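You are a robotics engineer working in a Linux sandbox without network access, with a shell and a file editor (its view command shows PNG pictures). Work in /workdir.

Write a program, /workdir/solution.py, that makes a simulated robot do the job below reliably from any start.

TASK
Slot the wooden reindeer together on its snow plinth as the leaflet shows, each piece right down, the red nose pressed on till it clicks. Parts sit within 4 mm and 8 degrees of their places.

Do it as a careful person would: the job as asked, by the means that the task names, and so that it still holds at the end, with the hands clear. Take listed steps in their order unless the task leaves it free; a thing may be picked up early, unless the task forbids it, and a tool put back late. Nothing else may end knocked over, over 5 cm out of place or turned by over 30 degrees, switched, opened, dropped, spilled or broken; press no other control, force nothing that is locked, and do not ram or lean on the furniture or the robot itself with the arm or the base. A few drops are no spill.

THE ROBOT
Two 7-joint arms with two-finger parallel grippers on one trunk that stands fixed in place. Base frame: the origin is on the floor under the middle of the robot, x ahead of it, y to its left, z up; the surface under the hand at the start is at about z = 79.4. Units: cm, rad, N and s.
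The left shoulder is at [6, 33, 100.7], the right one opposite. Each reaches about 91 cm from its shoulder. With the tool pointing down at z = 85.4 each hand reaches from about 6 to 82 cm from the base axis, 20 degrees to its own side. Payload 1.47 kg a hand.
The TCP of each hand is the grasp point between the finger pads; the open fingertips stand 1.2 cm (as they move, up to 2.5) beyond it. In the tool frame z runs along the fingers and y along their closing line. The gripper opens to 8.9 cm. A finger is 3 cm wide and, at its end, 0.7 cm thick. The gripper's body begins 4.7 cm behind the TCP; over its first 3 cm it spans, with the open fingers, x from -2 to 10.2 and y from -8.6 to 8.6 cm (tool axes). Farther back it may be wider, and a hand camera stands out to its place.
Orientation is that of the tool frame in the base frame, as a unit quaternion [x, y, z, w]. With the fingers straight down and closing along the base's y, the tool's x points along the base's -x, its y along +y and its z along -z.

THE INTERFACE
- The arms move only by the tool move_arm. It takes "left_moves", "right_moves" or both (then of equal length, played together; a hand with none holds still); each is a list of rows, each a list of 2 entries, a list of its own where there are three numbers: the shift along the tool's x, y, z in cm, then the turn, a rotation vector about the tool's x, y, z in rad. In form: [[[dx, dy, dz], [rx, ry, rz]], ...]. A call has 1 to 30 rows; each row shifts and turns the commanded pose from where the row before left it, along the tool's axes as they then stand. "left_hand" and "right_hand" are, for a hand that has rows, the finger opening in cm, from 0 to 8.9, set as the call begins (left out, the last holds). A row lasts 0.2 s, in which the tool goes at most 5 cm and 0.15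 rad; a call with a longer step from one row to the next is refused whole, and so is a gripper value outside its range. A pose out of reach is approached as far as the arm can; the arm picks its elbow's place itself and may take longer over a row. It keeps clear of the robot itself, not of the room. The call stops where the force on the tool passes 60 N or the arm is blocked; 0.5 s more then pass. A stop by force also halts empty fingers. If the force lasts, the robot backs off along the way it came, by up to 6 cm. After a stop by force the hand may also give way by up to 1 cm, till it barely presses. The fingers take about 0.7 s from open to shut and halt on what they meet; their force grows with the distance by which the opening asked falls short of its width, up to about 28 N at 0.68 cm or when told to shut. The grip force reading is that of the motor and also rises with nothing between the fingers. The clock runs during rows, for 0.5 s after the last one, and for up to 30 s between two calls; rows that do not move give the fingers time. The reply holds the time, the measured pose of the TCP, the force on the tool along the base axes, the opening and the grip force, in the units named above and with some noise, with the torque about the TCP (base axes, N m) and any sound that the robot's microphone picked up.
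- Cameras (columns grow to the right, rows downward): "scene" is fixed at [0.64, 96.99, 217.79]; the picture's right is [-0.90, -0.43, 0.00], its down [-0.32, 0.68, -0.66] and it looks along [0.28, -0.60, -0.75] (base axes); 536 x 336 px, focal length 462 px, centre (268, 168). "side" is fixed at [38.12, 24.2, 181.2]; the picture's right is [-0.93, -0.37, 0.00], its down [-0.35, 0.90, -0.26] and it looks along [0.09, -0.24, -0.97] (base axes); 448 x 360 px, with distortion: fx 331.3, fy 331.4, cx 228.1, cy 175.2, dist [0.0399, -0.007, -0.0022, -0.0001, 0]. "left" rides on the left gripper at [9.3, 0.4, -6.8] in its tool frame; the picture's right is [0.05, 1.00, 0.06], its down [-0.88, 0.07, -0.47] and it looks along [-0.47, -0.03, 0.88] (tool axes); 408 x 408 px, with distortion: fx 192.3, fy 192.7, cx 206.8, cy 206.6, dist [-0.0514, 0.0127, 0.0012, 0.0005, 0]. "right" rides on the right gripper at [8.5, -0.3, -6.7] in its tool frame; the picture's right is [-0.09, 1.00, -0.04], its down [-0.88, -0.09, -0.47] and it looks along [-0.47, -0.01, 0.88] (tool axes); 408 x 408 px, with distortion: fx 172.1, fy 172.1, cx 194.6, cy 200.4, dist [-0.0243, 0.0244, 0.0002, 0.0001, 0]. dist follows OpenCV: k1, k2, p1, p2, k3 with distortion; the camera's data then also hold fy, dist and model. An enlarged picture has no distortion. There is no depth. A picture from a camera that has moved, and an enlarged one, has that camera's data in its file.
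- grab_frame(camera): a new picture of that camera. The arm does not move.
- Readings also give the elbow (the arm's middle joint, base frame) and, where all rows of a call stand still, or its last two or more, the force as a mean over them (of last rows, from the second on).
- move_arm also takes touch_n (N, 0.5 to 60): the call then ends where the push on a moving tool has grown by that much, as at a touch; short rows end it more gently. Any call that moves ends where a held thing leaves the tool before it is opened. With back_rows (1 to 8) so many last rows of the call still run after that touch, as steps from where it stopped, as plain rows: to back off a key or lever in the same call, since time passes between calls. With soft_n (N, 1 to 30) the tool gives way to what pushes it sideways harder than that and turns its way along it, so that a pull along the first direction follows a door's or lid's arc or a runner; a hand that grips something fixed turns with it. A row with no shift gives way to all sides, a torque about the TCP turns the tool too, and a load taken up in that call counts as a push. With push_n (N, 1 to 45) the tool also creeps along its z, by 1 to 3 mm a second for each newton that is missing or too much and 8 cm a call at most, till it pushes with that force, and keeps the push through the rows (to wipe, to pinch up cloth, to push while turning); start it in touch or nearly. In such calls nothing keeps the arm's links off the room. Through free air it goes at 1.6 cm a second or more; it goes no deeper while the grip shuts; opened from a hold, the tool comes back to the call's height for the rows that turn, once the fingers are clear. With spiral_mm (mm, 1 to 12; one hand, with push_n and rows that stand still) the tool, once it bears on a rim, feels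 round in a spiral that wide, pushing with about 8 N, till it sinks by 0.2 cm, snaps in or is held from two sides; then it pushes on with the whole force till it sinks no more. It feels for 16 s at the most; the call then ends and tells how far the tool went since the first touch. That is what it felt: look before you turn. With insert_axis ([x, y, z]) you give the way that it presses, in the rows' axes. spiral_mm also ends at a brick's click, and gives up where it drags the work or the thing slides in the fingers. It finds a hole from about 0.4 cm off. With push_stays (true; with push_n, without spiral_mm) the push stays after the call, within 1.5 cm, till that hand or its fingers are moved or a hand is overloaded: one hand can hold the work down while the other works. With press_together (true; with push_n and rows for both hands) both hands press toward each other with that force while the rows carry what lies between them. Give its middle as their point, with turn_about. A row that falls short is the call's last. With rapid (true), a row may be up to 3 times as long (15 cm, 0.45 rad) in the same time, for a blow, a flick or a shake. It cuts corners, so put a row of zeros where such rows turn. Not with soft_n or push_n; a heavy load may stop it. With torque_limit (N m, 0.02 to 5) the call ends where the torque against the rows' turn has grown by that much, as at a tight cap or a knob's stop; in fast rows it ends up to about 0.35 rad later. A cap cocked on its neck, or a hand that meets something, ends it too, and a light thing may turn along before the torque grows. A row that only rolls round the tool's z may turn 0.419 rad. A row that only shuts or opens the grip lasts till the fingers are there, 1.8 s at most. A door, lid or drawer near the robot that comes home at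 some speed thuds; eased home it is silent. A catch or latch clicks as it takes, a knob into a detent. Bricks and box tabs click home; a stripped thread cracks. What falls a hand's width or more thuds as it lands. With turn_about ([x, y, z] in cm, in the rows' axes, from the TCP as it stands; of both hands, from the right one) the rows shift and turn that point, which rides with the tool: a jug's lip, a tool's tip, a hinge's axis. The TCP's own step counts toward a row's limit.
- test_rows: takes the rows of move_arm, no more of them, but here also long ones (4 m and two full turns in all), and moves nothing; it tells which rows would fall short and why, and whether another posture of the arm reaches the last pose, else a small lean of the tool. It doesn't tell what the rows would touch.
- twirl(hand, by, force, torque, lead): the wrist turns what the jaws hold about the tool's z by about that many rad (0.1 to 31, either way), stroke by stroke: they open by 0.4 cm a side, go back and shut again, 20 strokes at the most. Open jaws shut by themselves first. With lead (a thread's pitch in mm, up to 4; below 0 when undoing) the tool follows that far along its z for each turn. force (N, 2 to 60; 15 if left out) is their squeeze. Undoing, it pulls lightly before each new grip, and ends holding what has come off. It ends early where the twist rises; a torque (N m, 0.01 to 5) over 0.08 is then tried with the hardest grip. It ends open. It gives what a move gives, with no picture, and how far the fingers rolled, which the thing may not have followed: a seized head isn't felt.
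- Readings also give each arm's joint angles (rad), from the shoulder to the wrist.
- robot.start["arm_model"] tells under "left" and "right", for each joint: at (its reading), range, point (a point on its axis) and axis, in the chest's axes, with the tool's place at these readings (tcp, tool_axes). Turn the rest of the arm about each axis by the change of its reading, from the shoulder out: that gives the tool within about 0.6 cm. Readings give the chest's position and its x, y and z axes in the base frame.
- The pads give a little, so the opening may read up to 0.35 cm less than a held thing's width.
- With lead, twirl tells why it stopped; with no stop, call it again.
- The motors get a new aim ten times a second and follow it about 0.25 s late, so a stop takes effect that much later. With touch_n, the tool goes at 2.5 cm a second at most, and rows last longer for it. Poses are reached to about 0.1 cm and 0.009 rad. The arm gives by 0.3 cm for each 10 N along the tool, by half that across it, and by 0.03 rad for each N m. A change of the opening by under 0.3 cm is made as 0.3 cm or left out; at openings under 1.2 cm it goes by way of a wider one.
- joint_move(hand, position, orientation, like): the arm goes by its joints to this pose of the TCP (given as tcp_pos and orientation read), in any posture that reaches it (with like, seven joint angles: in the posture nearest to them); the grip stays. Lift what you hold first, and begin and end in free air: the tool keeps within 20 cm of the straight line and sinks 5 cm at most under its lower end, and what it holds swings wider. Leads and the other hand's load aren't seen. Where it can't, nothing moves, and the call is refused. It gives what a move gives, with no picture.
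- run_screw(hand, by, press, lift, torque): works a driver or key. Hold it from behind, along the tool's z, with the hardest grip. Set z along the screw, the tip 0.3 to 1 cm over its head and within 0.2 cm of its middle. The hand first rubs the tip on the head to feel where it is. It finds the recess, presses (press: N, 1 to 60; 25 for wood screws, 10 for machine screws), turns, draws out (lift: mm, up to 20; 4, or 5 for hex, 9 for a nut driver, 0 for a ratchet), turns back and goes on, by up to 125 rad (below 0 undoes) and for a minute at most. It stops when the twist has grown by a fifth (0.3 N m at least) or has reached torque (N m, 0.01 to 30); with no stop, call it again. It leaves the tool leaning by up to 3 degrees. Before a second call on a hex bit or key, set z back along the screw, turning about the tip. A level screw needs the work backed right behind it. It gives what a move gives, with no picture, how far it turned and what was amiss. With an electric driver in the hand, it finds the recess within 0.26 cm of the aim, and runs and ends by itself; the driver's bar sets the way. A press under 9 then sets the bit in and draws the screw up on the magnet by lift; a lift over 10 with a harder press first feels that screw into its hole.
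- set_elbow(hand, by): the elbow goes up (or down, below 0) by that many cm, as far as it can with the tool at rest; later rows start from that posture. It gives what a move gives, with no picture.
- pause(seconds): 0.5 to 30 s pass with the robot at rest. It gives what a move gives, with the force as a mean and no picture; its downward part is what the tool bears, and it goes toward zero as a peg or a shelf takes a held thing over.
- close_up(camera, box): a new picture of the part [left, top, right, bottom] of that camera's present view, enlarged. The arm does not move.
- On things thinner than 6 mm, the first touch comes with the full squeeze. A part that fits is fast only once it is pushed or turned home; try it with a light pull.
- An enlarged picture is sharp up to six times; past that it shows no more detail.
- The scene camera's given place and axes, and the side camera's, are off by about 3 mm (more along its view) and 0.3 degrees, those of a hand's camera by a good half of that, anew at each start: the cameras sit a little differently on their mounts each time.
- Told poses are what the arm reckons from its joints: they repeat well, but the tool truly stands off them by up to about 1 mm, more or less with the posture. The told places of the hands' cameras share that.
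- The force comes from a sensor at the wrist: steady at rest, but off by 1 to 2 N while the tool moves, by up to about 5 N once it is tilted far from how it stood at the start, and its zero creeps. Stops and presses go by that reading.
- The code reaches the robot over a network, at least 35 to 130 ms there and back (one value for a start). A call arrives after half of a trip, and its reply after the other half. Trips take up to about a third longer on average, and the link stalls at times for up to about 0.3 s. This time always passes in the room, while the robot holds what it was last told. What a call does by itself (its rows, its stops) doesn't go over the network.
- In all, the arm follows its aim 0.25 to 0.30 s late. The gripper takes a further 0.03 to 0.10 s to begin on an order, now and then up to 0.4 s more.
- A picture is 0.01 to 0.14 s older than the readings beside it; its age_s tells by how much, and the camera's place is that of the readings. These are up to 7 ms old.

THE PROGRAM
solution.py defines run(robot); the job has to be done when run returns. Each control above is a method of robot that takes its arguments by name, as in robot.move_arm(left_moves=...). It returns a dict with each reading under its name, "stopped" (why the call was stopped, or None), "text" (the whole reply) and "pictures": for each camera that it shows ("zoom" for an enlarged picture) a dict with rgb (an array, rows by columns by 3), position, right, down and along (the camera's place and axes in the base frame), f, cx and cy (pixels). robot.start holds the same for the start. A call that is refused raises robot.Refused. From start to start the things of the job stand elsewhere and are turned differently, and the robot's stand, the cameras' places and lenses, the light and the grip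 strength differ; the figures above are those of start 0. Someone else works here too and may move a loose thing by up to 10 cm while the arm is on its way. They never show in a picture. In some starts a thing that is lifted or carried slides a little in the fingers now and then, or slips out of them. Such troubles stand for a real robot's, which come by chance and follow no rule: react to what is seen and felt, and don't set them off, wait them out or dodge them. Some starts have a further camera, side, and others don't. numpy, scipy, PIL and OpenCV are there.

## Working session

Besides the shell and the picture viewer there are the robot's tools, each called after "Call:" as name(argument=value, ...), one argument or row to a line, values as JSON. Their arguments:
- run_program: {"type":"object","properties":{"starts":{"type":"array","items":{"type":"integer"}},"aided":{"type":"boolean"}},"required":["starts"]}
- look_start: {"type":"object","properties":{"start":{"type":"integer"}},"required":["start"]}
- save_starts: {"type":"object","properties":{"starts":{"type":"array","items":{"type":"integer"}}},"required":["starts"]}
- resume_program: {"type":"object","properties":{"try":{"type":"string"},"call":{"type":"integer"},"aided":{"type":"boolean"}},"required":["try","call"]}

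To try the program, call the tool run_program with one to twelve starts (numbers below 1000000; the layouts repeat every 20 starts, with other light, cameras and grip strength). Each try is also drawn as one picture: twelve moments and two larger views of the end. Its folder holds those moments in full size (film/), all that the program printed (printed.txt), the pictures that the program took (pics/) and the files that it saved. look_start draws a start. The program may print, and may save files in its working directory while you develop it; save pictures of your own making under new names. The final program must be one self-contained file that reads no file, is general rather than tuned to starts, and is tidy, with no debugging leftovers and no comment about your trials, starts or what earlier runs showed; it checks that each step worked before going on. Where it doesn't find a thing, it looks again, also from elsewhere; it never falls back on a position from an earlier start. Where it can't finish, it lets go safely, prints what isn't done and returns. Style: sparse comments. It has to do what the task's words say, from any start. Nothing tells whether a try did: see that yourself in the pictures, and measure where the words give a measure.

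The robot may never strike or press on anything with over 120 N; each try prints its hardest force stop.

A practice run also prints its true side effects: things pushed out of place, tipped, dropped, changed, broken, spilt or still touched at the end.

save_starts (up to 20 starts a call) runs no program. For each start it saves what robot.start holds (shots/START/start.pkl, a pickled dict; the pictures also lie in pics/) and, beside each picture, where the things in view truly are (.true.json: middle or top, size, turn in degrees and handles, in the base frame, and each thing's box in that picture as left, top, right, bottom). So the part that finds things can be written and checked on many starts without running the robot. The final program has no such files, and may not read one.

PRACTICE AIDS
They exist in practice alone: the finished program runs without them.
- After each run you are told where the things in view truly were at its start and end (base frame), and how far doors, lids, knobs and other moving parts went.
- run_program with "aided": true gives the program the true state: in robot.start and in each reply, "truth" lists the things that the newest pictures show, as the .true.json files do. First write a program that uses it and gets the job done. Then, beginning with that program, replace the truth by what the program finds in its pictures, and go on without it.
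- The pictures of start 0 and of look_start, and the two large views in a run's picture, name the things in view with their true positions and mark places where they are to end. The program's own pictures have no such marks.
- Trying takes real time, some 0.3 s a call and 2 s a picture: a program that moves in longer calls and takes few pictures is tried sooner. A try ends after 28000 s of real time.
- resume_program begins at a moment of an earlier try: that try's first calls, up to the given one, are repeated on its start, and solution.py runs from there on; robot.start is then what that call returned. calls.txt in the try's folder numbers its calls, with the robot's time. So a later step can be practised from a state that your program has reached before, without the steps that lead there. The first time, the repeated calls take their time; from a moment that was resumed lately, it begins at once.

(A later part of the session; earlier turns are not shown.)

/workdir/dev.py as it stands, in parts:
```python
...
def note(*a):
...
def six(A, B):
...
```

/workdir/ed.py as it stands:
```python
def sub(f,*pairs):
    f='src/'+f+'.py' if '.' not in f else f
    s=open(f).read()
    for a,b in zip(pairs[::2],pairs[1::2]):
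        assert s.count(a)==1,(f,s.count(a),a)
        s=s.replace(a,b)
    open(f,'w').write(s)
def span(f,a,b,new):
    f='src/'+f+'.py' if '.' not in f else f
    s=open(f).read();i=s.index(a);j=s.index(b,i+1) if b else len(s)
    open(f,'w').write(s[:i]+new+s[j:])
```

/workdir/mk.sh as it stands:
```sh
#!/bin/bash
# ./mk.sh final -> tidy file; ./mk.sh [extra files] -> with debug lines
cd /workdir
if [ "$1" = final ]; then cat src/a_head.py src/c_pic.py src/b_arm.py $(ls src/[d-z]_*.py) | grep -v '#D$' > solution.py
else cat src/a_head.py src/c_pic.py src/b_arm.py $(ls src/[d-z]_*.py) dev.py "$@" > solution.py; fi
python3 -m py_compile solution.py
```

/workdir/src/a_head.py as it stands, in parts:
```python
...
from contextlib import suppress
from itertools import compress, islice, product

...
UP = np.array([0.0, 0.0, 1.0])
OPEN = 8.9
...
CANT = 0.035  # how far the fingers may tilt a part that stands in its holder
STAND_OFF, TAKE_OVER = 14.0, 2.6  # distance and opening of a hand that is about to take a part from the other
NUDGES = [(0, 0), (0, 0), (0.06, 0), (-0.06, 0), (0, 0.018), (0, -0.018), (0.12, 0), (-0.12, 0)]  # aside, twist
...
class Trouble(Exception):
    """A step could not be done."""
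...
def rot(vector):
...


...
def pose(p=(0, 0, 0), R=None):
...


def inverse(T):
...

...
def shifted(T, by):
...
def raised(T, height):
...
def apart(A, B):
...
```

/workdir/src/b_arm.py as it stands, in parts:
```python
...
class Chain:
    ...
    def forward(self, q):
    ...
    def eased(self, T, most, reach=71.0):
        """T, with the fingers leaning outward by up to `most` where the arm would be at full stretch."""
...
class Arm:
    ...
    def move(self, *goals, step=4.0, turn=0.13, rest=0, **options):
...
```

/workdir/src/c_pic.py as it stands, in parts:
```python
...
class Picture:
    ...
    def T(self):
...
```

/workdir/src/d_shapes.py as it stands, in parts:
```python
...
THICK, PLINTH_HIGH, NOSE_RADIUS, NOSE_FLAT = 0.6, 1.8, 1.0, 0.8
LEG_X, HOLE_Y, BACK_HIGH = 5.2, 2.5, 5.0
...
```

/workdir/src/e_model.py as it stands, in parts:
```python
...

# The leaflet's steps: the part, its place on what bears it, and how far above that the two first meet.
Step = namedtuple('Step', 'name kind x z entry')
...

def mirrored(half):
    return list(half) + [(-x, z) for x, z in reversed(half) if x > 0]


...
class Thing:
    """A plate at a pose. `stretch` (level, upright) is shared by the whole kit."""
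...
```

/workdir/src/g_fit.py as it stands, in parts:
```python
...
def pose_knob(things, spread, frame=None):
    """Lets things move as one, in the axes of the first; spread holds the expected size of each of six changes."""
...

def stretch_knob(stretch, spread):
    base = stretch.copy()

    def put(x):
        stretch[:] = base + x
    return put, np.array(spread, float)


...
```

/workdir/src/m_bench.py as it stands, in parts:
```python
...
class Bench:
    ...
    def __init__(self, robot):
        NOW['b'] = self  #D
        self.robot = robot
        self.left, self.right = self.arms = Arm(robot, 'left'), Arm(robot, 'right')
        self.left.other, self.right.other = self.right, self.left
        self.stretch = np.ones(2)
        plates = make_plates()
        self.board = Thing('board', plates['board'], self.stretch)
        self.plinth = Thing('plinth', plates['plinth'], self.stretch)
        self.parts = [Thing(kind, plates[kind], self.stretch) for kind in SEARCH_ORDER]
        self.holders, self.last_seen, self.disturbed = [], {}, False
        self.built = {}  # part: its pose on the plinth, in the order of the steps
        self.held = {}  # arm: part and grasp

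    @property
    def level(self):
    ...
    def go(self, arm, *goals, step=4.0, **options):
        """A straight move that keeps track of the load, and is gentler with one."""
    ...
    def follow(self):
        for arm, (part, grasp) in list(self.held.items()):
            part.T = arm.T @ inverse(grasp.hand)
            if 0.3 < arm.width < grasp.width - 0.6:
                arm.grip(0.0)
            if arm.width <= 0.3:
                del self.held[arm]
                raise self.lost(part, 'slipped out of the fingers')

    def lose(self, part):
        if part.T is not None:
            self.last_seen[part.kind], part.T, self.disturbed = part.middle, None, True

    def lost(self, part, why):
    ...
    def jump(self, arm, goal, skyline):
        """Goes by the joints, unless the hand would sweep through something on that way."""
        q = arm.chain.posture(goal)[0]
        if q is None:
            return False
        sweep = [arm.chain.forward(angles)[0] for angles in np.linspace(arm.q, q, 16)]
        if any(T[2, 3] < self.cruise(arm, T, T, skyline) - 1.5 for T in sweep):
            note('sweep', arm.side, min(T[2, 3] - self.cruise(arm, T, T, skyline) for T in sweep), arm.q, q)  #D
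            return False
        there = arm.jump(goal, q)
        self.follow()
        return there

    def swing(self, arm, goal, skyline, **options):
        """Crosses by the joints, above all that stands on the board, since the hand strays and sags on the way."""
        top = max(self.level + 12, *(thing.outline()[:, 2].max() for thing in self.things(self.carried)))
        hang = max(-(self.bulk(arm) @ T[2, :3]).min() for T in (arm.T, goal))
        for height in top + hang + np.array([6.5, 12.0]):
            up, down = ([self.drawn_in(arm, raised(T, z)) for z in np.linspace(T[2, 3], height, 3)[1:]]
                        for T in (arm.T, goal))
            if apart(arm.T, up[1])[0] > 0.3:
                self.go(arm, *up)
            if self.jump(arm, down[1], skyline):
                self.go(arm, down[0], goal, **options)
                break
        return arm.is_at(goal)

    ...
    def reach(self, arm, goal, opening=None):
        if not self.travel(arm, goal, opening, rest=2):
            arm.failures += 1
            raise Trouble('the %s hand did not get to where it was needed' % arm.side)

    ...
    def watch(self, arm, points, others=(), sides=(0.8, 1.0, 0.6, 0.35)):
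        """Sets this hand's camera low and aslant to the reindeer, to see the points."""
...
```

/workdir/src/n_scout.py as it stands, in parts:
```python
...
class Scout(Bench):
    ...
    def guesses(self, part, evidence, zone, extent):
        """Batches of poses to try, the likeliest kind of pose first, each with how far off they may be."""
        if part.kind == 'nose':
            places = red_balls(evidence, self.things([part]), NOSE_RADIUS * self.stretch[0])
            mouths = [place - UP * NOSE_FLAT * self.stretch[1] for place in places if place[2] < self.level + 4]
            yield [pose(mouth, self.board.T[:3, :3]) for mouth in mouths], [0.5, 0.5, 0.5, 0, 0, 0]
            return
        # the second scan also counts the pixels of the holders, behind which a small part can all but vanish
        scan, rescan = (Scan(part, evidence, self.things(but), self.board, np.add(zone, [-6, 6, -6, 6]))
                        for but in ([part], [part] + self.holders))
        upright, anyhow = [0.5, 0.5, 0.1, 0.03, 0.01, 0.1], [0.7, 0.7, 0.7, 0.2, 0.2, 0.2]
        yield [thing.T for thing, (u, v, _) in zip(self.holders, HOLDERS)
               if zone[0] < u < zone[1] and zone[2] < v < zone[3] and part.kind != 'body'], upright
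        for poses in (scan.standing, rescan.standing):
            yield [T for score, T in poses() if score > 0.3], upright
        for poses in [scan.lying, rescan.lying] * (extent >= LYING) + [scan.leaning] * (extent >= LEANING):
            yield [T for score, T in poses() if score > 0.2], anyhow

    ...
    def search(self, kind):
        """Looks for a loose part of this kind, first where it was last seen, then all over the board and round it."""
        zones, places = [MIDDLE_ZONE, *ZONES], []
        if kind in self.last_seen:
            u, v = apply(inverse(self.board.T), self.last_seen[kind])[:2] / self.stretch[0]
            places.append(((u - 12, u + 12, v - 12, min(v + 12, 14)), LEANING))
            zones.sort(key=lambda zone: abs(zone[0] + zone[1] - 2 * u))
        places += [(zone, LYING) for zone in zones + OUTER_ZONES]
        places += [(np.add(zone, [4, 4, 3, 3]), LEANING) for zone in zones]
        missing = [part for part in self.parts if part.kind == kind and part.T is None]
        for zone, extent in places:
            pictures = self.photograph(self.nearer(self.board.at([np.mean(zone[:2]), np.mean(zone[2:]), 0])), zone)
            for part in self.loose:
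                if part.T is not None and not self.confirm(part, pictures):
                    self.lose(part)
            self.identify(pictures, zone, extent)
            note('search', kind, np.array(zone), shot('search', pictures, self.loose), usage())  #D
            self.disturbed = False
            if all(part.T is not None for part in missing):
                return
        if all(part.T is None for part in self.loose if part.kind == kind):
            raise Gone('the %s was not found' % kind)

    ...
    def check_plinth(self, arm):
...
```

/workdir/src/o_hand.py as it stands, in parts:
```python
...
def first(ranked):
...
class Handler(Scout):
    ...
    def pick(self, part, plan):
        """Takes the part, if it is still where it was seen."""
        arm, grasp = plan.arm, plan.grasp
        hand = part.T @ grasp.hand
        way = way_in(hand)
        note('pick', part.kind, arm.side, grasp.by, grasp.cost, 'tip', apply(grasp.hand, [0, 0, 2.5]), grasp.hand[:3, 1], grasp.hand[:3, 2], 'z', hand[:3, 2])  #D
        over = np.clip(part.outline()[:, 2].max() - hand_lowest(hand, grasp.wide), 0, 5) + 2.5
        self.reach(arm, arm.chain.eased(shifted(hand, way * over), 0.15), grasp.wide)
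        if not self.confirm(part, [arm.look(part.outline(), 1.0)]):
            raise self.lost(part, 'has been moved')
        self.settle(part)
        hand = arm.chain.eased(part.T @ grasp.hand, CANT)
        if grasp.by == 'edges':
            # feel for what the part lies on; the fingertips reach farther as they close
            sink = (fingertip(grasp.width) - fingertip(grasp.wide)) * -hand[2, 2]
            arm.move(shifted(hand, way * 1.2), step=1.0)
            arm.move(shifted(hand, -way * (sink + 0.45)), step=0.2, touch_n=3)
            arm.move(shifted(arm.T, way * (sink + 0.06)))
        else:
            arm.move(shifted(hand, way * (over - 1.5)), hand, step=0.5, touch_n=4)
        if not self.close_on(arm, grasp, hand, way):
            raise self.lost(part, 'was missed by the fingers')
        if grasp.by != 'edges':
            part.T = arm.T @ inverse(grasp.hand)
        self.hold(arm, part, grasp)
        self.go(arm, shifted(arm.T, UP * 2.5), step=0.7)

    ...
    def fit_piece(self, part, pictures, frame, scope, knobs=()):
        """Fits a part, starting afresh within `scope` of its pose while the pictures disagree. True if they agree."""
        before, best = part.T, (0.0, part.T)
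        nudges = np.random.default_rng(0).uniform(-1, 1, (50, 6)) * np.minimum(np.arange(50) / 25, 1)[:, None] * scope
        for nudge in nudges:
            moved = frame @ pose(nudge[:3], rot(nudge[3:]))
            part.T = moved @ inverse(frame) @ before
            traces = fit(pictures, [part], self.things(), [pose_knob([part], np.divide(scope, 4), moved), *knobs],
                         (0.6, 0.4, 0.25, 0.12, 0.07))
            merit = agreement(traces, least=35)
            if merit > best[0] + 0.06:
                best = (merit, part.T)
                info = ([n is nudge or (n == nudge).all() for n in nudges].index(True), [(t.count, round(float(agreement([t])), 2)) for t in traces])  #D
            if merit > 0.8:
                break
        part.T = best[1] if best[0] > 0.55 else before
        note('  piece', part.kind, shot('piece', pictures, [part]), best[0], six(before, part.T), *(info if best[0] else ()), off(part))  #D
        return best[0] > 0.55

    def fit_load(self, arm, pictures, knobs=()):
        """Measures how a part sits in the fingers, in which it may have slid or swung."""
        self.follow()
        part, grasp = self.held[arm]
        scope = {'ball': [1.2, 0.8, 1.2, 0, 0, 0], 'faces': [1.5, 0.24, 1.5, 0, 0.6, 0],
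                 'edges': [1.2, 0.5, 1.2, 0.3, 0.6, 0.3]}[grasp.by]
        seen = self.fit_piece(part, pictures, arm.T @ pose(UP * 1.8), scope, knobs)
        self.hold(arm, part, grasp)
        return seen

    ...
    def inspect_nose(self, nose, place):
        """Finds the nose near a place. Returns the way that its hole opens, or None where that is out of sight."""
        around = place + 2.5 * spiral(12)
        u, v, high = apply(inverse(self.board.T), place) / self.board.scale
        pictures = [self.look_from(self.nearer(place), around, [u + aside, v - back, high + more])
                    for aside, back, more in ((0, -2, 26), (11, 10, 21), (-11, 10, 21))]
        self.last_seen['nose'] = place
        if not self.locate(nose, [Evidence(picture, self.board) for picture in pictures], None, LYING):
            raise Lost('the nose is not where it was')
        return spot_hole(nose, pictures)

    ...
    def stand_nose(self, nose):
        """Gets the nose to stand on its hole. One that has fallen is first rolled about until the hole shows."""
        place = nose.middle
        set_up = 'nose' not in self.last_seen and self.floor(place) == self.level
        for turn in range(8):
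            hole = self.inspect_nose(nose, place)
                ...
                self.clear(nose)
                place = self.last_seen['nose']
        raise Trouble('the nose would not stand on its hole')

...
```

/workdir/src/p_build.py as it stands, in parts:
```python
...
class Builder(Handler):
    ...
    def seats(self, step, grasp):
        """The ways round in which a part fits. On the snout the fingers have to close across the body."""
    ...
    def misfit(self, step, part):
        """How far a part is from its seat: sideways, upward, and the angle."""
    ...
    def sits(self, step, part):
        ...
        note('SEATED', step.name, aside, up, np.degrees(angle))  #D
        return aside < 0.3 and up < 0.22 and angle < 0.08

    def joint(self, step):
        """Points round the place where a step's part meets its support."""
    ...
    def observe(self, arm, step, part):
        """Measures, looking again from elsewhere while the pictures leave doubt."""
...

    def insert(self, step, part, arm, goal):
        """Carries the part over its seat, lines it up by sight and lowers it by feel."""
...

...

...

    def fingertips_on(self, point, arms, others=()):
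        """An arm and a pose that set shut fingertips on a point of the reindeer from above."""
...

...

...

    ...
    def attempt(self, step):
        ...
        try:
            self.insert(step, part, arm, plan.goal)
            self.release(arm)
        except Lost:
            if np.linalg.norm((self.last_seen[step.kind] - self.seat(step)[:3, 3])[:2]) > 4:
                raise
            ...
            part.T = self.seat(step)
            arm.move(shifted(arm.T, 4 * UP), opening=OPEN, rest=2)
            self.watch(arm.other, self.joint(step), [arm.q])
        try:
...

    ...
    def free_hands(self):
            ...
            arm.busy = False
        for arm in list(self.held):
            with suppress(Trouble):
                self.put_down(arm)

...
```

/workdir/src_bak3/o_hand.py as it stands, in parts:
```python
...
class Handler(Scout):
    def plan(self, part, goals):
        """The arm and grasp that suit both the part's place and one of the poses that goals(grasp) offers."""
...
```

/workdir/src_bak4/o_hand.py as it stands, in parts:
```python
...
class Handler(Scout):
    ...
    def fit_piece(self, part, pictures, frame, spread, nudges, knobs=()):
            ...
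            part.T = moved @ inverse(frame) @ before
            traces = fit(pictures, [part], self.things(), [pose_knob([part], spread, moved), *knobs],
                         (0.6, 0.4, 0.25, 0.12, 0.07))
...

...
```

```bash
cd /workdir && python3 - <<'EOF'
from ed import *
span('e_model', "# The leaflet's steps", "def mirrored", '''# The leaflet's steps: the part, its place on what bears it, and how far above that the two meet and their slots mesh.
Step = namedtuple('Step', 'name kind x z entry mesh')
STEPS = [Step('front legs', 'legs', LEG_X, 0.6, 1.2, 1.2), Step('hind legs', 'legs', -LEG_X, 0.6, 1.2, 1.2),
         Step('body', 'body', 0.0, 7.8, 4.0, 2.0), Step('nose', 'nose', 13.4, 10.42, 0.9, 0.9),
         Step('front rib', 'rib', 2.6, 0.4, 4.8, 2.0), Step('hind rib', 'rib', -2.6, 0.4, 4.6, 1.8),
         Step('saddle', 'saddle', 0.0, 0.4, 4.6, 1.8), Step('tail', 'tail', -7.2, 2.6, 2.45, 1.25),
         Step('ears', 'ears', 7.0, 9.2, 2.5, 1.3), Step('antlers', 'antlers', 9.3, 9.0, 2.7, 1.3)]


''')
span('p_build', "    def insert(", "    def fingertips_on", '''    def aim(self, step, plan, height, nudge=(0, 0)):
        """The pose of the held part at this height over its seat."""
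        seat = self.seats(step, self.held[plan.arm][1])[plan.goal]
        return seat @ pose([0, nudge[0], height * self.stretch[1]], rot(UP * nudge[1]))

    def line_up(self, step, part, plan, nudge):
        """Brings the part just over its seat by sight."""
        arm = plan.arm

        def hand(above):
            return self.aim(step, plan, step.entry + above, nudge) @ self.held[arm][1].hand

        for _ in range(4):
            self.observe(arm, step, part)
            distance, angle = apart(arm.T, hand(0.7))
            if distance < 0.25 and angle < 0.03:
                break
            if distance > 4.5 or angle > 0.25:
                self.reach(arm, arm.chain.eased(hand(2.0), 0.06))
            else:
                self.go(arm, hand(0.7), step=1.0, turn=0.06, rest=2)
        if apart(arm.T, hand(0.7))[1] > 0.008:
            self.go(arm, hand(0.55), step=0.15, touch_n=2.5)

    def lower(self, step, part, plan, nudge):
        """Lowers the part by feel, aiming afresh before each narrow place. Tells whether it went in."""
        def sink(height, force, aside=nudge):
            # the wrist turns only in coarse steps, so the foot of the part is aimed by shifting alone
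            way = self.aim(step, plan, height, aside)[:3, 3] - part.T[:3, 3]
            self.go(plan.arm, shifted(plan.arm.T, way), step=0.25 if force > 3 else 0.15, touch_n=force)
            return self.misfit(step, part)[1] / self.stretch[1]

        stops = [(step.entry + 0.35, 2.5), (step.entry + 0.15, 2.5)]
        if step.mesh < step.entry:
            stops += [(step.mesh + 0.4, 4), (step.mesh + 0.2, 4)]
        for height, force in stops + [(0.2, 2.0) if step.kind == 'nose' else (-0.4, 4)]:
            up = sink(height, force)
            if up > height + 0.45:
                break
        if step.kind != 'nose' and 0.2 < up < step.mesh - 0.1:
            up = sink(-0.4, 9, (0, 0))
        note('down', np.array(self.misfit(step, part)), six(self.aim(step, plan, 0), part.T))  #D
        return up < step.mesh - 0.42

    def insert(self, step, part, plan):
        arm = plan.arm
        self.check_plinth(arm.other)
        self.reach(arm, arm.chain.eased(self.aim(step, plan, step.entry + 3.5) @ self.held[arm][1].hand, 0.09))
        if not arm.other.watching:
            self.watch(arm.other, self.joint(step), [arm.q])
        for nudge in NUDGES:
            self.line_up(step, part, plan, nudge)
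            if self.lower(step, part, plan, nudge):
                return
            self.go(arm, shifted(arm.T, UP * (step.entry + 1.2 - self.misfit(step, part)[1])), step=0.6, rest=2)
        raise Trouble('the %s did not go in' % step.name)

''')
sub('p_build', "self.insert(step, part, arm, plan.goal)", "self.insert(step, part, plan)", "angle < 0.08", "angle < 0.11",
"""            arm.move(shifted(arm.T, 4 * UP), opening=OPEN, rest=2)
""", """            arm.move(shifted(arm.T, 5 * UP), rest=2)
""", """        for arm in list(self.held):
""", """        while self.caught:
            self.held.update([self.caught.popitem()])
        for arm in list(self.held):
""", "(self.last_seen[step.kind] - self.seat(step)[:3, 3])", "(self.last_seen[step.kind].middle - self.seat(step)[:3, 3])",
")[:2]) > 4:", ")[:2]) > 5:")
sub('m_bench', """            if arm.width <= 0.3:
                del self.held[arm]
""", """            if arm.width <= 0.3 < grasp.width:
                del self.held[arm]
                if part.kind == 'nose':
                    self.caught[arm] = (copy(part), grasp._replace(width=0.0))
""", """        self.held = {}  # arm: part and grasp
""", """        self.held = {}  # arm: part and grasp
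        self.caught = {}  # the same for a nose that has slipped, and may ride behind the pads until they open
""", "self.last_seen[part.kind], part.T, self.disturbed = part.middle, None, True", "self.last_seen[part.kind], part.T, self.disturbed = copy(part), None, True",
"""        sweep = [arm.chain.forward(angles)[0] for angles in np.linspace(arm.q, q, 16)]
""", """        lowest = min(arm.T[2, 3], goal[2, 3]) - SAG
        sweep = [raised(arm.chain.forward(angles)[0], lowest) for angles in np.linspace(arm.q, q, 16)]
""", "np.array([6.5, 12.0])", "SAG + np.array([1.5, 7.0])")
sub('a_head', "STAND_OFF, TAKE", "SAG = 5.0  # how far a hand may sink in a move by the joints\nSTAND_OFF, TAKE", "from itertools", "from copy import copy\nfrom itertools")
sub('n_scout', "self.last_seen[kind])[:2]", "self.last_seen[kind].middle)[:2]",
"""        for poses in (scan.standing, rescan.standing):
""", """        if part.kind in self.last_seen:
            last = self.last_seen[part.kind]
            frame = pose(last.middle)
            yield [frame @ nudge @ inverse(frame) @ last.T for nudge in nudges(12, [0.8] * 3 + [0.3] * 3)], anyhow
        for poses in (scan.standing, rescan.standing):
""")
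sub('o_hand', "        self.last_seen['nose'] = place\n", "        self.last_seen['nose'] = Thing('nose', nose.plate, self.stretch, pose(place - UP * NOSE_FLAT))\n",
"place = self.last_seen['nose']\n", "place = self.last_seen['nose'].middle\n",
"""        nudges = np.random.default_rng(0).uniform(-1, 1, (50, 6)) * np.minimum(np.arange(50) / 25, 1)[:, None] * scope
        for nudge in nudges:
            moved = frame @ pose(nudge[:3], rot(nudge[3:]))
""", """        for count, moved in enumerate(frame @ nudges(150, scope)):
""", "[pose_knob([part], np.divide(scope, 4), moved), *knobs]", "[pose_knob([part], spread, moved), *knobs]",
"before, best = part.T, (0.0, part.T)", "before, best, spread = part.T, (0.0, part.T), np.minimum(scope, 1.6) / 4",
"info = ([n is nudge or (n == nudge).all() for n in nudges].index(True), ", "info = (count, ",
"            if merit > 0.8:\n", "            if best[0] > 0.8 - 0.0005 * count:\n",
"'faces': [1.5, 0.24, 1.5, 0, 0.6, 0]", "'faces': [2.6, 0.24, 2.6, 0, 0.7, 0]",
"""            raise self.lost(part, 'was missed""", """            arm.failures += 1
            raise self.lost(part, 'was missed""")
sub('g_fit', "def stretch_knob(", '''def nudges(count, scope):
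    """Small changes of pose, spread evenly within the scope, the least ones first."""
    index = np.arange(count)[:, None]
    shares = (2 * (index * np.sqrt([2, 7, 3, 11, 5, 13]) % 1) - 1) * np.minimum(5 * index / count, 1)
    return np.array([pose(share[:3] * scope[:3], rot(share[3:] * np.abs(share[3:]) * scope[3:])) for share in shares])


def stretch_knob(''')
EOF
grep -n "last_seen" src/*.py | cut -c1-150; ./mk.sh
```

```text
src/m_bench.py:16:        self.holders, self.last_seen, self.disturbed = [], {}, False
src/m_bench.py:107:            self.last_seen[part.kind], part.T, self.disturbed = copy(part), None, True
src/n_scout.py:78:        if part.kind in self.last_seen:
src/n_scout.py:79:            last = self.last_seen[part.kind]
src/n_scout.py:127:        if kind in self.last_seen:
src/n_scout.py:128:            u, v = apply(inverse(self.board.T), self.last_seen[kind].middle)[:2] / self.stretch[0]
src/o_hand.py:260:        self.last_seen['nose'] = Thing('nose', nose.plate, self.stretch, pose(place - UP * NOSE_FLAT))
src/o_hand.py:306:        set_up = 'nose' not in self.last_seen and self.floor(place) == self.level
src/o_hand.py:315:                place = self.last_seen['nose'].middle
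src/p_build.py:247:            if np.linalg.norm((self.last_seen[step.kind].middle - self.seat(step)[:3, 3])[:2]) > 5:
```

Call:
run_program(
  starts=[128,130,131,132,133,134,135,136,138,139,140,143],
  aided=true,
)

```text
start 128: the program did not end by itself; ended at 612 s after 429 calls; force stops 0; side effects: none; picture: runs/039_start128/film.png
truly, at the start (base frame, cm): pair of legs middle [67.0, 29.2, 90.4], turned -158.0 degrees; pair of legs middle [66.4, 15.2, 90.4], turned -36.0 degrees; reindeer rib middle [54.3, 27.9, 87.4], turned 95.0 degrees; reindeer rib middle [56.8, 15.2, 87.4], turned 90.0 degrees; red saddle middle [47.2, 21.4, 87.7], turned 90.0 degrees; white tail middle [45.9, -21.1, 87.3], turned 90.0 degrees; pair of ears middle [43.9, -37.0, 86.2], turned 90.0 degrees; pair of antlers middle [55.4, -29.3, 89.3], turned 90.0 degrees; reindeer body middle [66.0, -29.8, 90.4], turned -90.0 degrees; red nose middle [43.0, -7.0, 85.3], turned 129.0 degrees; reindeer board middle [56.1, -5.0, 84.7], turned -90.0 degrees; snow plinth middle [60.7, -4.0, 85.3], turned -90.0 degrees
truly, at the end (base frame, cm): pair of legs middle [60.8, 1.3, 91.0], turned 179.0 degrees; pair of legs middle [60.7, -9.3, 91.0], turned -1.0 degrees; reindeer rib middle [60.8, -1.4, 96.4], turned 179.0 degrees; reindeer rib middle [60.8, -6.6, 96.4], turned 179.0 degrees; red saddle middle [43.8, 34.0, 84.6], turned 109.0 degrees; white tail middle [45.8, -21.1, 87.3], turned 90.0 degrees; pair of ears middle [43.9, -37.0, 86.2], turned 90.0 degrees; pair of antlers middle [55.4, -29.3, 89.3], turned 89.0 degrees; reindeer body middle [60.7, -7.0, 99.0], turned -91.0 degrees; red nose middle [60.6, -17.7, 104.6], turned 128.0 degrees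; reindeer board middle [56.1, -5.0, 84.7], turned -91.0 degrees; snow plinth middle [60.7, -4.0, 85.3], turned -91.0 degrees; reindeer leaflet middle [89.9, -2.4, 97.8], turned -82.0 degrees

start 130: the program ran to its end; ended at 600 s after 411 calls; force stops 0; side effects: none; picture: runs/039_start130/film.png
truly, at the start (base frame, cm): pair of legs middle [55.7, 19.8, 79.4], turned 31.0 degrees; pair of legs middle [55.5, 11.0, 79.4], turned 3.0 degrees; reindeer rib middle [46.6, 20.4, 76.7], turned 90.0 degrees; reindeer rib middle [44.4, 9.9, 76.7], turned 98.0 degrees; red saddle middle [37.6, 14.7, 76.9], turned 90.0 degrees; white tail middle [36.7, -25.0, 76.6], turned 90.0 degrees; pair of ears middle [38.3, -38.1, 75.6], turned 83.0 degrees; pair of antlers middle [43.4, -32.3, 78.4], turned 93.0 degrees; reindeer body middle [55.6, -32.9, 79.4], turned -90.0 degrees; red nose middle [37.5, -19.0, 74.8], turned -90.0 degrees; snow plinth middle [50.4, -8.9, 74.8], turned -90.0 degrees; reindeer board middle [46.2, -9.9, 74.2], turned -90.0 degrees; reindeer leaflet middle [77.5, -9.7, 86.1], turned -94.0 degrees
truly, at the end (base frame, cm): pair of legs middle [50.5, -4.1, 80.0], turned 0.0 degrees; pair of legs middle [50.5, -13.9, 80.0], turned 0.0 degrees; reindeer rib middle [50.5, -6.6, 84.8], turned -180.0 degrees; reindeer rib middle [50.5, -11.5, 84.8], turned -180.0 degrees; red saddle middle [50.4, -9.0, 85.0], turned 0.0 degrees; white tail middle [50.5, -2.2, 86.6], turned 180.0 degrees; pair of ears middle [50.5, -15.7, 91.8], turned 0.0 degrees; pair of antlers middle [50.5, -17.9, 94.4], turned 180.0 degrees; reindeer body middle [50.5, -11.8, 87.1], turned -90.0 degrees; red nose middle [50.5, -21.8, 92.1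], turned -90.0 degrees; reindeer board middle [46.2, -9.9, 74.2], turned -90.0 degrees; snow plinth middle [50.5, -9.0, 74.8], turned -90.0 degrees; brass candle cup middle [56.7, -65.3, 75.6], turned -136.0 degrees
The reindeer is built.

start 131: the program ran to its end; ended at 604 s after 403 calls; force stops 0; side effects: none; picture: runs/039_start131/film.png
truly, at the start (base frame, cm): pair of legs middle [49.7, 26.4, 80.4], turned 163.0 degrees; pair of legs middle [51.9, 13.3, 80.4], turned -138.0 degrees; reindeer rib middle [41.9, 23.4, 77.7], turned 97.0 degrees; reindeer rib middle [45.1, 11.5, 77.7], turned 105.0 degrees; red saddle middle [32.4, 18.0, 78.0], turned 103.0 degrees; white tail middle [38.0, -20.1, 77.6], turned 97.0 degrees; pair of ears middle [40.6, -30.3, 76.7], turned 105.0 degrees; pair of antlers middle [45.9, -27.6, 79.4], turned 97.0 degrees; reindeer body middle [54.5, -24.0, 80.3], turned -86.0 degrees; red nose middle [34.8, -15.4, 75.9], turned 178.0 degrees; reindeer board middle [45.0, -4.9, 75.3], turned -83.0 degrees; snow plinth middle [48.9, -3.5, 75.9], turned -83.0 degrees
truly, at the end (base frame, cm): pair of legs middle [48.4, 1.1, 80.9], turned -173.0 degrees; pair of legs middle [49.5, -8.1, 80.9], turned -173.0 degrees; reindeer rib middle [48.7, -1.2, 85.5], turned 7.0 degrees; reindeer rib middle [49.2, -5.8, 85.5], turned -173.0 degrees; red saddle middle [49.0, -3.5, 85.8], turned -173.0 degrees; white tail middle [48.1, 2.8, 87.3], turned -173.0 degrees; pair of ears middle [49.8, -9.8, 92.3], turned -173.0 degrees; pair of antlers middle [50.0, -11.8, 94.8], turned 7.0 degrees; reindeer body middle [49.3, -6.1, 87.8], turned -83.0 degrees; red nose middle [50.4, -15.4, 92.6], turned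 178.0 degrees; brass candle cup middle [64.2, -53.5, 76.6], turned -34.0 degrees; reindeer board middle [45.0, -4.9, 75.3], turned -83.0 degrees; snow plinth middle [48.9, -3.5, 75.9], turned -83.0 degrees
The reindeer is built.

start 132: the program ran to its end; ended at 623 s after 416 calls; force stops 0; side effects: none; picture: runs/039_start132/film.png
truly, at the start (base frame, cm): pair of legs middle [58.2, 13.1, 86.5], turned -167.0 degrees; pair of legs middle [57.2, 3.6, 86.5], turned 21.0 degrees; reindeer rib middle [49.4, 16.1, 83.5], turned 81.0 degrees; reindeer rib middle [45.0, 4.8, 83.5], turned 75.0 degrees; red saddle middle [37.0, 11.4, 83.8], turned 71.0 degrees; white tail middle [29.0, -30.3, 83.4], turned 86.0 degrees; pair of ears middle [31.0, -42.9, 82.4], turned 76.0 degrees; pair of antlers middle [37.2, -38.8, 85.4], turned 91.0 degrees; reindeer body middle [50.0, -41.6, 86.4], turned -99.0 degrees; red nose middle [26.3, -33.7, 81.5], turned -22.0 degrees; snow plinth middle [48.5, -15.5, 81.5], turned -99.0 degrees; reindeer board middle [43.9, -15.7, 80.9], turned -99.0 degrees
truly, at the end (base frame, cm): pair of legs middle [49.4, -10.3, 87.0], turned 171.0 degrees; pair of legs middle [47.8, -20.7, 87.0], turned -9.0 degrees; reindeer rib middle [49.0, -12.9, 92.2], turned 172.0 degrees; reindeer rib middle [48.2, -18.1, 92.2], turned 171.0 degrees; red saddle middle [48.6, -15.5, 92.5], turned -9.0 degrees; white tail middle [49.7, -8.3, 94.2], turned 171.0 degrees; pair of ears middle [47.5, -22.6, 99.8], turned -9.0 degrees; pair of antlers middle [47.2, -24.9, 102.6], turned 171.0 degrees; reindeer body middle [48.2, -18.4, 94.7], turned -99.0 degrees; red nose middle [46.6, -29.0, 100.1], turned -70.0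 degrees; reindeer board middle [43.9, -15.8, 80.9], turned -99.0 degrees; snow plinth middle [48.6, -15.5, 81.5], turned -99.0 degrees
The reindeer is built.

start 133: the program ran to its end; ended at 618 s after 414 calls; force stops 0; side effects: none; picture: runs/039_start133/film.png
truly, at the start (base frame, cm): pair of legs middle [61.2, 28.0, 82.9], turned -176.0 degrees; pair of legs middle [62.1, 19.2, 82.9], turned -153.0 degrees; reindeer rib middle [53.5, 29.1, 79.9], turned 96.0 degrees; reindeer rib middle [53.1, 17.2, 79.9], turned 96.0 degrees; red saddle middle [43.2, 22.1, 80.2], turned 96.0 degrees; white tail middle [46.4, -19.2, 79.8], turned 96.0 degrees; pair of ears middle [45.4, -33.5, 78.7], turned 101.0 degrees; pair of antlers middle [54.4, -25.3, 81.8], turned 109.0 degrees; reindeer body middle [66.8, -25.4, 82.8], turned -84.0 degrees; red nose middle [48.5, -3.8, 77.9], turned 6.0 degrees; reindeer board middle [54.6, -2.5, 77.2], turned -84.0 degrees; snow plinth middle [58.9, -1.1, 77.9], turned -84.0 degrees
truly, at the end (base frame, cm): pair of legs middle [58.4, 4.0, 83.5], turned -175.0 degrees; pair of legs middle [59.4, -6.2, 83.5], turned -175.0 degrees; reindeer rib middle [58.7, 1.5, 88.7], turned -175.0 degrees; reindeer rib middle [59.2, -3.6, 88.7], turned -175.0 degrees; red saddle middle [59.0, -1.1, 89.0], turned -175.0 degrees; white tail middle [58.3, 6.0, 90.7], turned -174.0 degrees; pair of ears middle [59.6, -8.0, 96.4], turned -175.0 degrees; pair of antlers middle [59.8, -10.3, 99.3], turned -174.0 degrees; reindeer body middle [59.2, -4.0, 91.2], turned -85.0 degrees; red nose middle [60.2, -14.3, 96.7], turned 6.0 degrees
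The reindeer is built.

start 134: the program ran to its end; ended at 678 s after 480 calls; force stops 0; side effects: none; picture: runs/039_start134/film.png
truly, at the start (base frame, cm): pair of legs middle [72.4, 28.9, 87.2], turned 15.0 degrees; pair of legs middle [70.5, 17.1, 87.2], turned -171.0 degrees; reindeer rib middle [62.7, 31.5, 84.2], turned 83.0 degrees; reindeer rib middle [61.3, 19.4, 84.2], turned 83.0 degrees; red saddle middle [52.4, 26.6, 84.5], turned 83.0 degrees; white tail middle [46.4, -15.9, 84.1], turned 83.0 degrees; pair of ears middle [47.7, -29.6, 83.1], turned 77.0 degrees; pair of antlers middle [55.1, -25.1, 86.1], turned 83.0 degrees; reindeer body middle [65.7, -26.7, 87.1], turned -97.0 degrees; red nose middle [39.2, -7.6, 81.4], turned 159.0 degrees; reindeer board middle [58.5, -0.9, 81.6], turned -97.0 degrees; snow plinth middle [63.2, -0.4, 82.3], turned -97.0 degrees
truly, at the end (base frame, cm): pair of legs middle [63.8, 4.9, 87.8], turned -7.0 degrees; pair of legs middle [62.6, -5.6, 87.8], turned 173.0 degrees; reindeer rib middle [63.5, 2.2, 92.9], turned 173.0 degrees; reindeer rib middle [62.9, -3.0, 92.9], turned 173.0 degrees; red saddle middle [63.2, -0.4, 93.1], turned -7.0 degrees; white tail middle [64.0, 6.9, 94.8], turned -7.0 degrees; pair of ears middle [62.4, -7.6, 100.4], turned -7.0 degrees; pair of antlers middle [62.1, -9.9, 103.2], turned 173.0 degrees; reindeer body middle [62.9, -3.4, 95.4], turned -97.0 degrees; red nose middle [61.7, -14.1, 100.7], turned -118.0 degrees
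The reindeer is built.

start 135: the program ran to its end; ended at 2203 s after 1514 calls; force stops 1, the hardest at 60 N; side effects: none; picture: runs/039_start135/film.png
truly, at the start (base frame, cm): pair of legs middle [64.1, 28.7, 82.1], turned -167.0 degrees; pair of legs middle [63.2, 15.7, 82.1], turned -91.0 degrees; reindeer rib middle [51.5, 27.7, 79.1], turned 79.0 degrees; reindeer rib middle [52.1, 15.6, 79.1], turned 86.0 degrees; red saddle middle [45.9, 21.6, 79.4], turned 90.0 degrees; white tail middle [42.5, -19.7, 79.0], turned 89.0 degrees; pair of ears middle [40.6, -33.1, 78.0], turned 86.0 degrees; pair of antlers middle [50.3, -28.7, 81.0], turned 86.0 degrees; reindeer body middle [60.6, -27.7, 82.1], turned -92.0 degrees; red nose middle [48.5, -18.4, 77.1], turned -163.0 degrees; reindeer board middle [52.8, -4.0, 76.5], turned -91.0 degrees; snow plinth middle [57.3, -3.1, 77.1], turned -91.0 degrees
truly, at the end (base frame, cm): pair of legs middle [57.4, 4.3, 82.7], turned 175.0 degrees; pair of legs middle [56.4, -6.0, 82.7], turned -5.0 degrees; reindeer rib middle [51.5, 27.7, 79.1], turned 79.0 degrees; reindeer rib middle [52.1, 15.6, 79.1], turned 86.0 degrees; red saddle middle [45.9, 21.6, 79.4], turned 90.0 degrees; white tail middle [42.5, -19.7, 79.0], turned 89.0 degrees; pair of ears middle [40.6, -33.1, 78.0], turned 86.0 degrees; pair of antlers middle [50.3, -28.7, 81.0], turned 86.0 degrees; reindeer body middle [56.6, -3.8, 90.4], turned -95.0 degrees; red nose middle [46.2, -0.8, 77.1], turned -24.0 degrees
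Not done: nose, front rib, hind rib, saddle, tail, ears, antlers (the nose would not stand on its hole).

start 136: the program ran to its end; ended at 617 s after 442 calls; force stops 0; side effects: none; picture: runs/039_start136/film.png
truly, at the start (base frame, cm): pair of legs middle [68.4, 24.3, 83.3], turned -11.0 degrees; pair of legs middle [65.7, 12.7, 83.3], turned -146.0 degrees; reindeer rib middle [57.1, 27.6, 80.1], turned 73.0 degrees; reindeer rib middle [56.0, 14.7, 80.1], turned 78.0 degrees; red saddle middle [49.2, 21.7, 80.4], turned 77.0 degrees; white tail middle [37.6, -19.6, 80.0], turned 78.0 degrees; pair of ears middle [34.6, -33.9, 78.9], turned 78.0 degrees; pair of antlers middle [45.5, -29.8, 82.1], turned 78.0 degrees; reindeer body middle [54.7, -32.0, 83.2], turned -101.0 degrees; red nose middle [43.6, -4.3, 78.0], turned 49.0 degrees; reindeer board middle [51.2, -5.5, 77.3], turned -102.0 degrees; snow plinth middle [56.0, -5.5, 78.0], turned -102.0 degrees
truly, at the end (base frame, cm): pair of legs middle [57.1, -0.2, 83.9], turned -12.0 degrees; pair of legs middle [55.0, -10.8, 83.9], turned 168.0 degrees; reindeer rib middle [56.6, -2.9, 89.4], turned -11.0 degrees; reindeer rib middle [55.5, -8.2, 89.4], turned 169.0 degrees; red saddle middle [56.0, -5.5, 89.7], turned -11.0 degrees; white tail middle [57.5, 1.8, 91.5], turned 169.0 degrees; pair of ears middle [54.6, -12.7, 97.6], turned -12.0 degrees; pair of antlers middle [54.1, -15.1, 100.6], turned -12.0 degrees; reindeer body middle [55.4, -8.5, 92.1], turned -101.0 degrees; red nose middle [53.3, -19.3, 97.9], turned 50.0 degrees; brass candle cup middle [59.9, -58.2, 78.7], turned -87.0 degrees; brass candle cup middle [56.2, -64.7, 78.7], turned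 -65.0 degrees; reindeer board middle [51.2, -5.5, 77.3], turned -102.0 degrees; snow plinth middle [56.0, -5.5, 78.0], turned -102.0 degrees
The reindeer is built.

start 138: the program ran to its end; ended at 701 s after 479 calls; force stops 0; side effects: none; picture: runs/039_start138/film.png
truly, at the start (base frame, cm): pair of legs middle [68.7, 22.8, 76.8], turned 1.0 degrees; pair of legs middle [65.6, 11.3, 76.8], turned -175.0 degrees; reindeer rib middle [61.2, 23.3, 74.0], turned 77.0 degrees; reindeer rib middle [57.1, 12.4, 74.0], turned 77.0 degrees; red saddle middle [49.8, 19.9, 74.3], turned 77.0 degrees; white tail middle [39.9, -18.2, 73.9], turned 77.0 degrees; pair of ears middle [36.9, -31.0, 73.0], turned 77.0 degrees; pair of antlers middle [46.8, -27.5, 75.8], turned 77.0 degrees; reindeer body middle [56.3, -30.1, 76.8], turned -103.0 degrees; red nose middle [43.2, -11.3, 72.2], turned 76.0 degrees; reindeer board middle [52.4, -5.7, 71.6], turned -103.0 degrees; snow plinth middle [56.7, -5.8, 72.2], turned -103.0 degrees; reindeer leaflet middle [78.7, -16.6, 83.1], turned -100.0 degrees
truly, at the end (base frame, cm): pair of legs middle [58.1, -1.1, 77.4], turned -13.0 degrees; pair of legs middle [55.9, -10.6, 77.4], turned 167.0 degrees; reindeer rib middle [57.5, -3.5, 82.2], turned -13.0 degrees; reindeer rib middle [56.4, -8.2, 82.2], turned -13.0 degrees; red saddle middle [57.0, -5.9, 82.5], turned -13.0 degrees; white tail middle [58.5, 0.7, 84.0], turned -14.0 degrees; pair of ears middle [55.5, -12.3, 89.3], turned -13.0 degrees; pair of antlers middle [55.0, -14.4, 91.9], turned -13.0 degrees; reindeer body middle [56.3, -8.5, 84.6], turned -103.0 degrees; red nose middle [54.1, -18.2, 89.6], turned 76.0 degrees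; brass candle cup middle [52.0, -55.7, 72.8], turned -126.0 degrees; brass candle cup middle [53.0, -62.7, 72.8], turned -101.0 degrees; brass candle cup middle [60.6, -56.2, 72.8], turned -77.0 degrees; beeswax candle middle [66.4, -54.1, 75.7], turned -150.0 degrees; reindeer board middle [52.5, -5.8, 71.6], turned -103.0 degrees
The reindeer is built.

start 139: the program ran to its end; ended at 709 s after 487 calls; force stops 0; side effects: none; picture: runs/039_start139/film.png
truly, at the start (base frame, cm): pair of legs middle [61.5, 34.5, 82.2], turned -9.0 degrees; pair of legs middle [64.1, 21.1, 82.2], turned 6.0 degrees; reindeer rib middle [52.6, 30.6, 79.2], turned 100.0 degrees; reindeer rib middle [52.6, 19.1, 79.2], turned 109.0 degrees; red saddle middle [44.6, 23.3, 79.5], turned 100.0 degrees; white tail middle [50.5, -16.5, 79.1], turned 100.0 degrees; pair of ears middle [51.5, -30.7, 78.1], turned 99.0 degrees; pair of antlers middle [59.0, -22.8, 81.2], turned 96.0 degrees; reindeer body middle [70.8, -21.0, 82.2], turned -80.0 degrees; red nose middle [56.1, -11.7, 77.2], turned 133.0 degrees; reindeer board middle [57.4, 0.3, 76.5], turned -80.0 degrees; snow plinth middle [61.4, 2.0, 77.2], turned -80.0 degrees
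truly, at the end (base frame, cm): pair of legs middle [60.7, 6.9, 82.8], turned 10.0 degrees; pair of legs middle [62.4, -2.9, 82.8], turned 10.0 degrees; reindeer rib middle [61.1, 4.4, 88.1], turned -170.0 degrees; reindeer rib middle [62.0, -0.5, 88.1], turned -170.0 degrees; red saddle middle [61.5, 1.9, 88.4], turned 10.0 degrees; white tail middle [60.4, 8.7, 90.1], turned 10.0 degrees; pair of ears middle [62.7, -4.7, 95.9], turned -170.0 degrees; pair of antlers middle [63.1, -6.9, 98.7], turned 10.0 degrees; reindeer body middle [62.0, -0.8, 90.7], turned -80.0 degrees; red nose middle [63.8, -10.8, 96.2], turned 134.0 degrees
The reindeer is built.

start 140: the program ran to its end; ended at 582 s after 419 calls; force stops 0; side effects: none; picture: runs/039_start140/film.png
truly, at the start (base frame, cm): pair of legs middle [70.1, 26.9, 86.0], turned 29.0 degrees; pair of legs middle [68.8, 15.9, 86.0], turned 82.0 degrees; reindeer rib middle [58.4, 29.7, 83.1], turned -115.0 degrees; reindeer rib middle [58.9, 17.3, 83.1], turned 82.0 degrees; red saddle middle [49.9, 24.9, 83.4], turned 82.0 degrees; white tail middle [44.3, -18.8, 83.0], turned 92.0 degrees; pair of ears middle [40.6, -33.3, 82.0], turned 82.0 degrees; pair of antlers middle [51.4, -28.4, 85.0], turned 81.0 degrees; reindeer body middle [62.2, -30.3, 86.0], turned -98.0 degrees; red nose middle [43.0, -12.9, 81.1], turned -136.0 degrees; reindeer board middle [55.4, -3.5, 80.5], turned -98.0 degrees; snow plinth middle [60.3, -3.1, 81.1], turned -98.0 degrees
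truly, at the end (base frame, cm): pair of legs middle [61.0, 2.3, 86.6], turned -8.0 degrees; pair of legs middle [59.6, -8.6, 86.6], turned -8.0 degrees; reindeer rib middle [60.7, -0.5, 91.7], turned -8.0 degrees; reindeer rib middle [59.9, -5.9, 91.7], turned 172.0 degrees; red saddle middle [60.3, -3.2, 92.0], turned 172.0 degrees; white tail middle [61.3, 4.3, 93.7], turned 172.0 degrees; pair of ears middle [59.3, -10.5, 99.3], turned 172.0 degrees; pair of antlers middle [59.0, -12.9, 102.1], turned -8.0 degrees; reindeer body middle [59.9, -6.2, 94.2], turned -98.0 degrees; red nose middle [58.4, -17.2, 99.6], turned -136.0 degrees; brass candle cup middle [61.3, -52.3, 81.8], turned -105.0 degrees
The reindeer is built.

start 143: the program ran to its end; ended at 1108 s after 751 calls; force stops 0; side effects: none; picture: runs/039_start143/film.png
truly, at the start (base frame, cm): pair of legs middle [64.3, 23.5, 78.8], turned 93.0 degrees; pair of legs middle [64.6, 15.8, 78.8], turned 157.0 degrees; reindeer rib middle [55.6, 26.7, 76.1], turned 95.0 degrees; reindeer rib middle [54.2, 17.4, 76.1], turned 89.0 degrees; red saddle middle [47.9, 21.8, 76.4], turned 83.0 degrees; white tail middle [42.0, -17.5, 76.0], turned 83.0 degrees; pair of ears middle [41.9, -29.8, 75.1], turned 77.0 degrees; pair of antlers middle [49.9, -26.1, 77.9], turned 83.0 degrees; reindeer body middle [59.7, -27.7, 78.8], turned -97.0 degrees; red nose middle [36.8, -12.6, 73.5], turned 140.0 degrees; reindeer board middle [53.2, -3.7, 73.7], turned -97.0 degrees; snow plinth middle [57.6, -3.3, 74.3], turned -97.0 degrees
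truly, at the end (base frame, cm): pair of legs middle [56.9, -8.2, 79.4], turned 173.0 degrees; pair of legs middle [58.2, 1.6, 79.4], turned 173.0 degrees; reindeer rib middle [57.9, -0.9, 84.1], turned 172.0 degrees; reindeer rib middle [57.2, -5.7, 84.1], turned 173.0 degrees; red saddle middle [57.5, -3.3, 84.4], turned -7.0 degrees; white tail middle [58.4, 3.4, 85.9], turned 173.0 degrees; pair of ears middle [56.7, -10.0, 91.1], turned -7.0 degrees; pair of antlers middle [56.4, -12.1, 93.7], turned 172.0 degrees; reindeer body middle [57.2, -6.1, 86.5], turned -97.0 degrees; red nose middle [55.9, -16.0, 91.4], turned 62.0 degrees; brass candle cup middle [61.1, -59.2, 75.1], turned -83.0 degrees
The reindeer is built.
```

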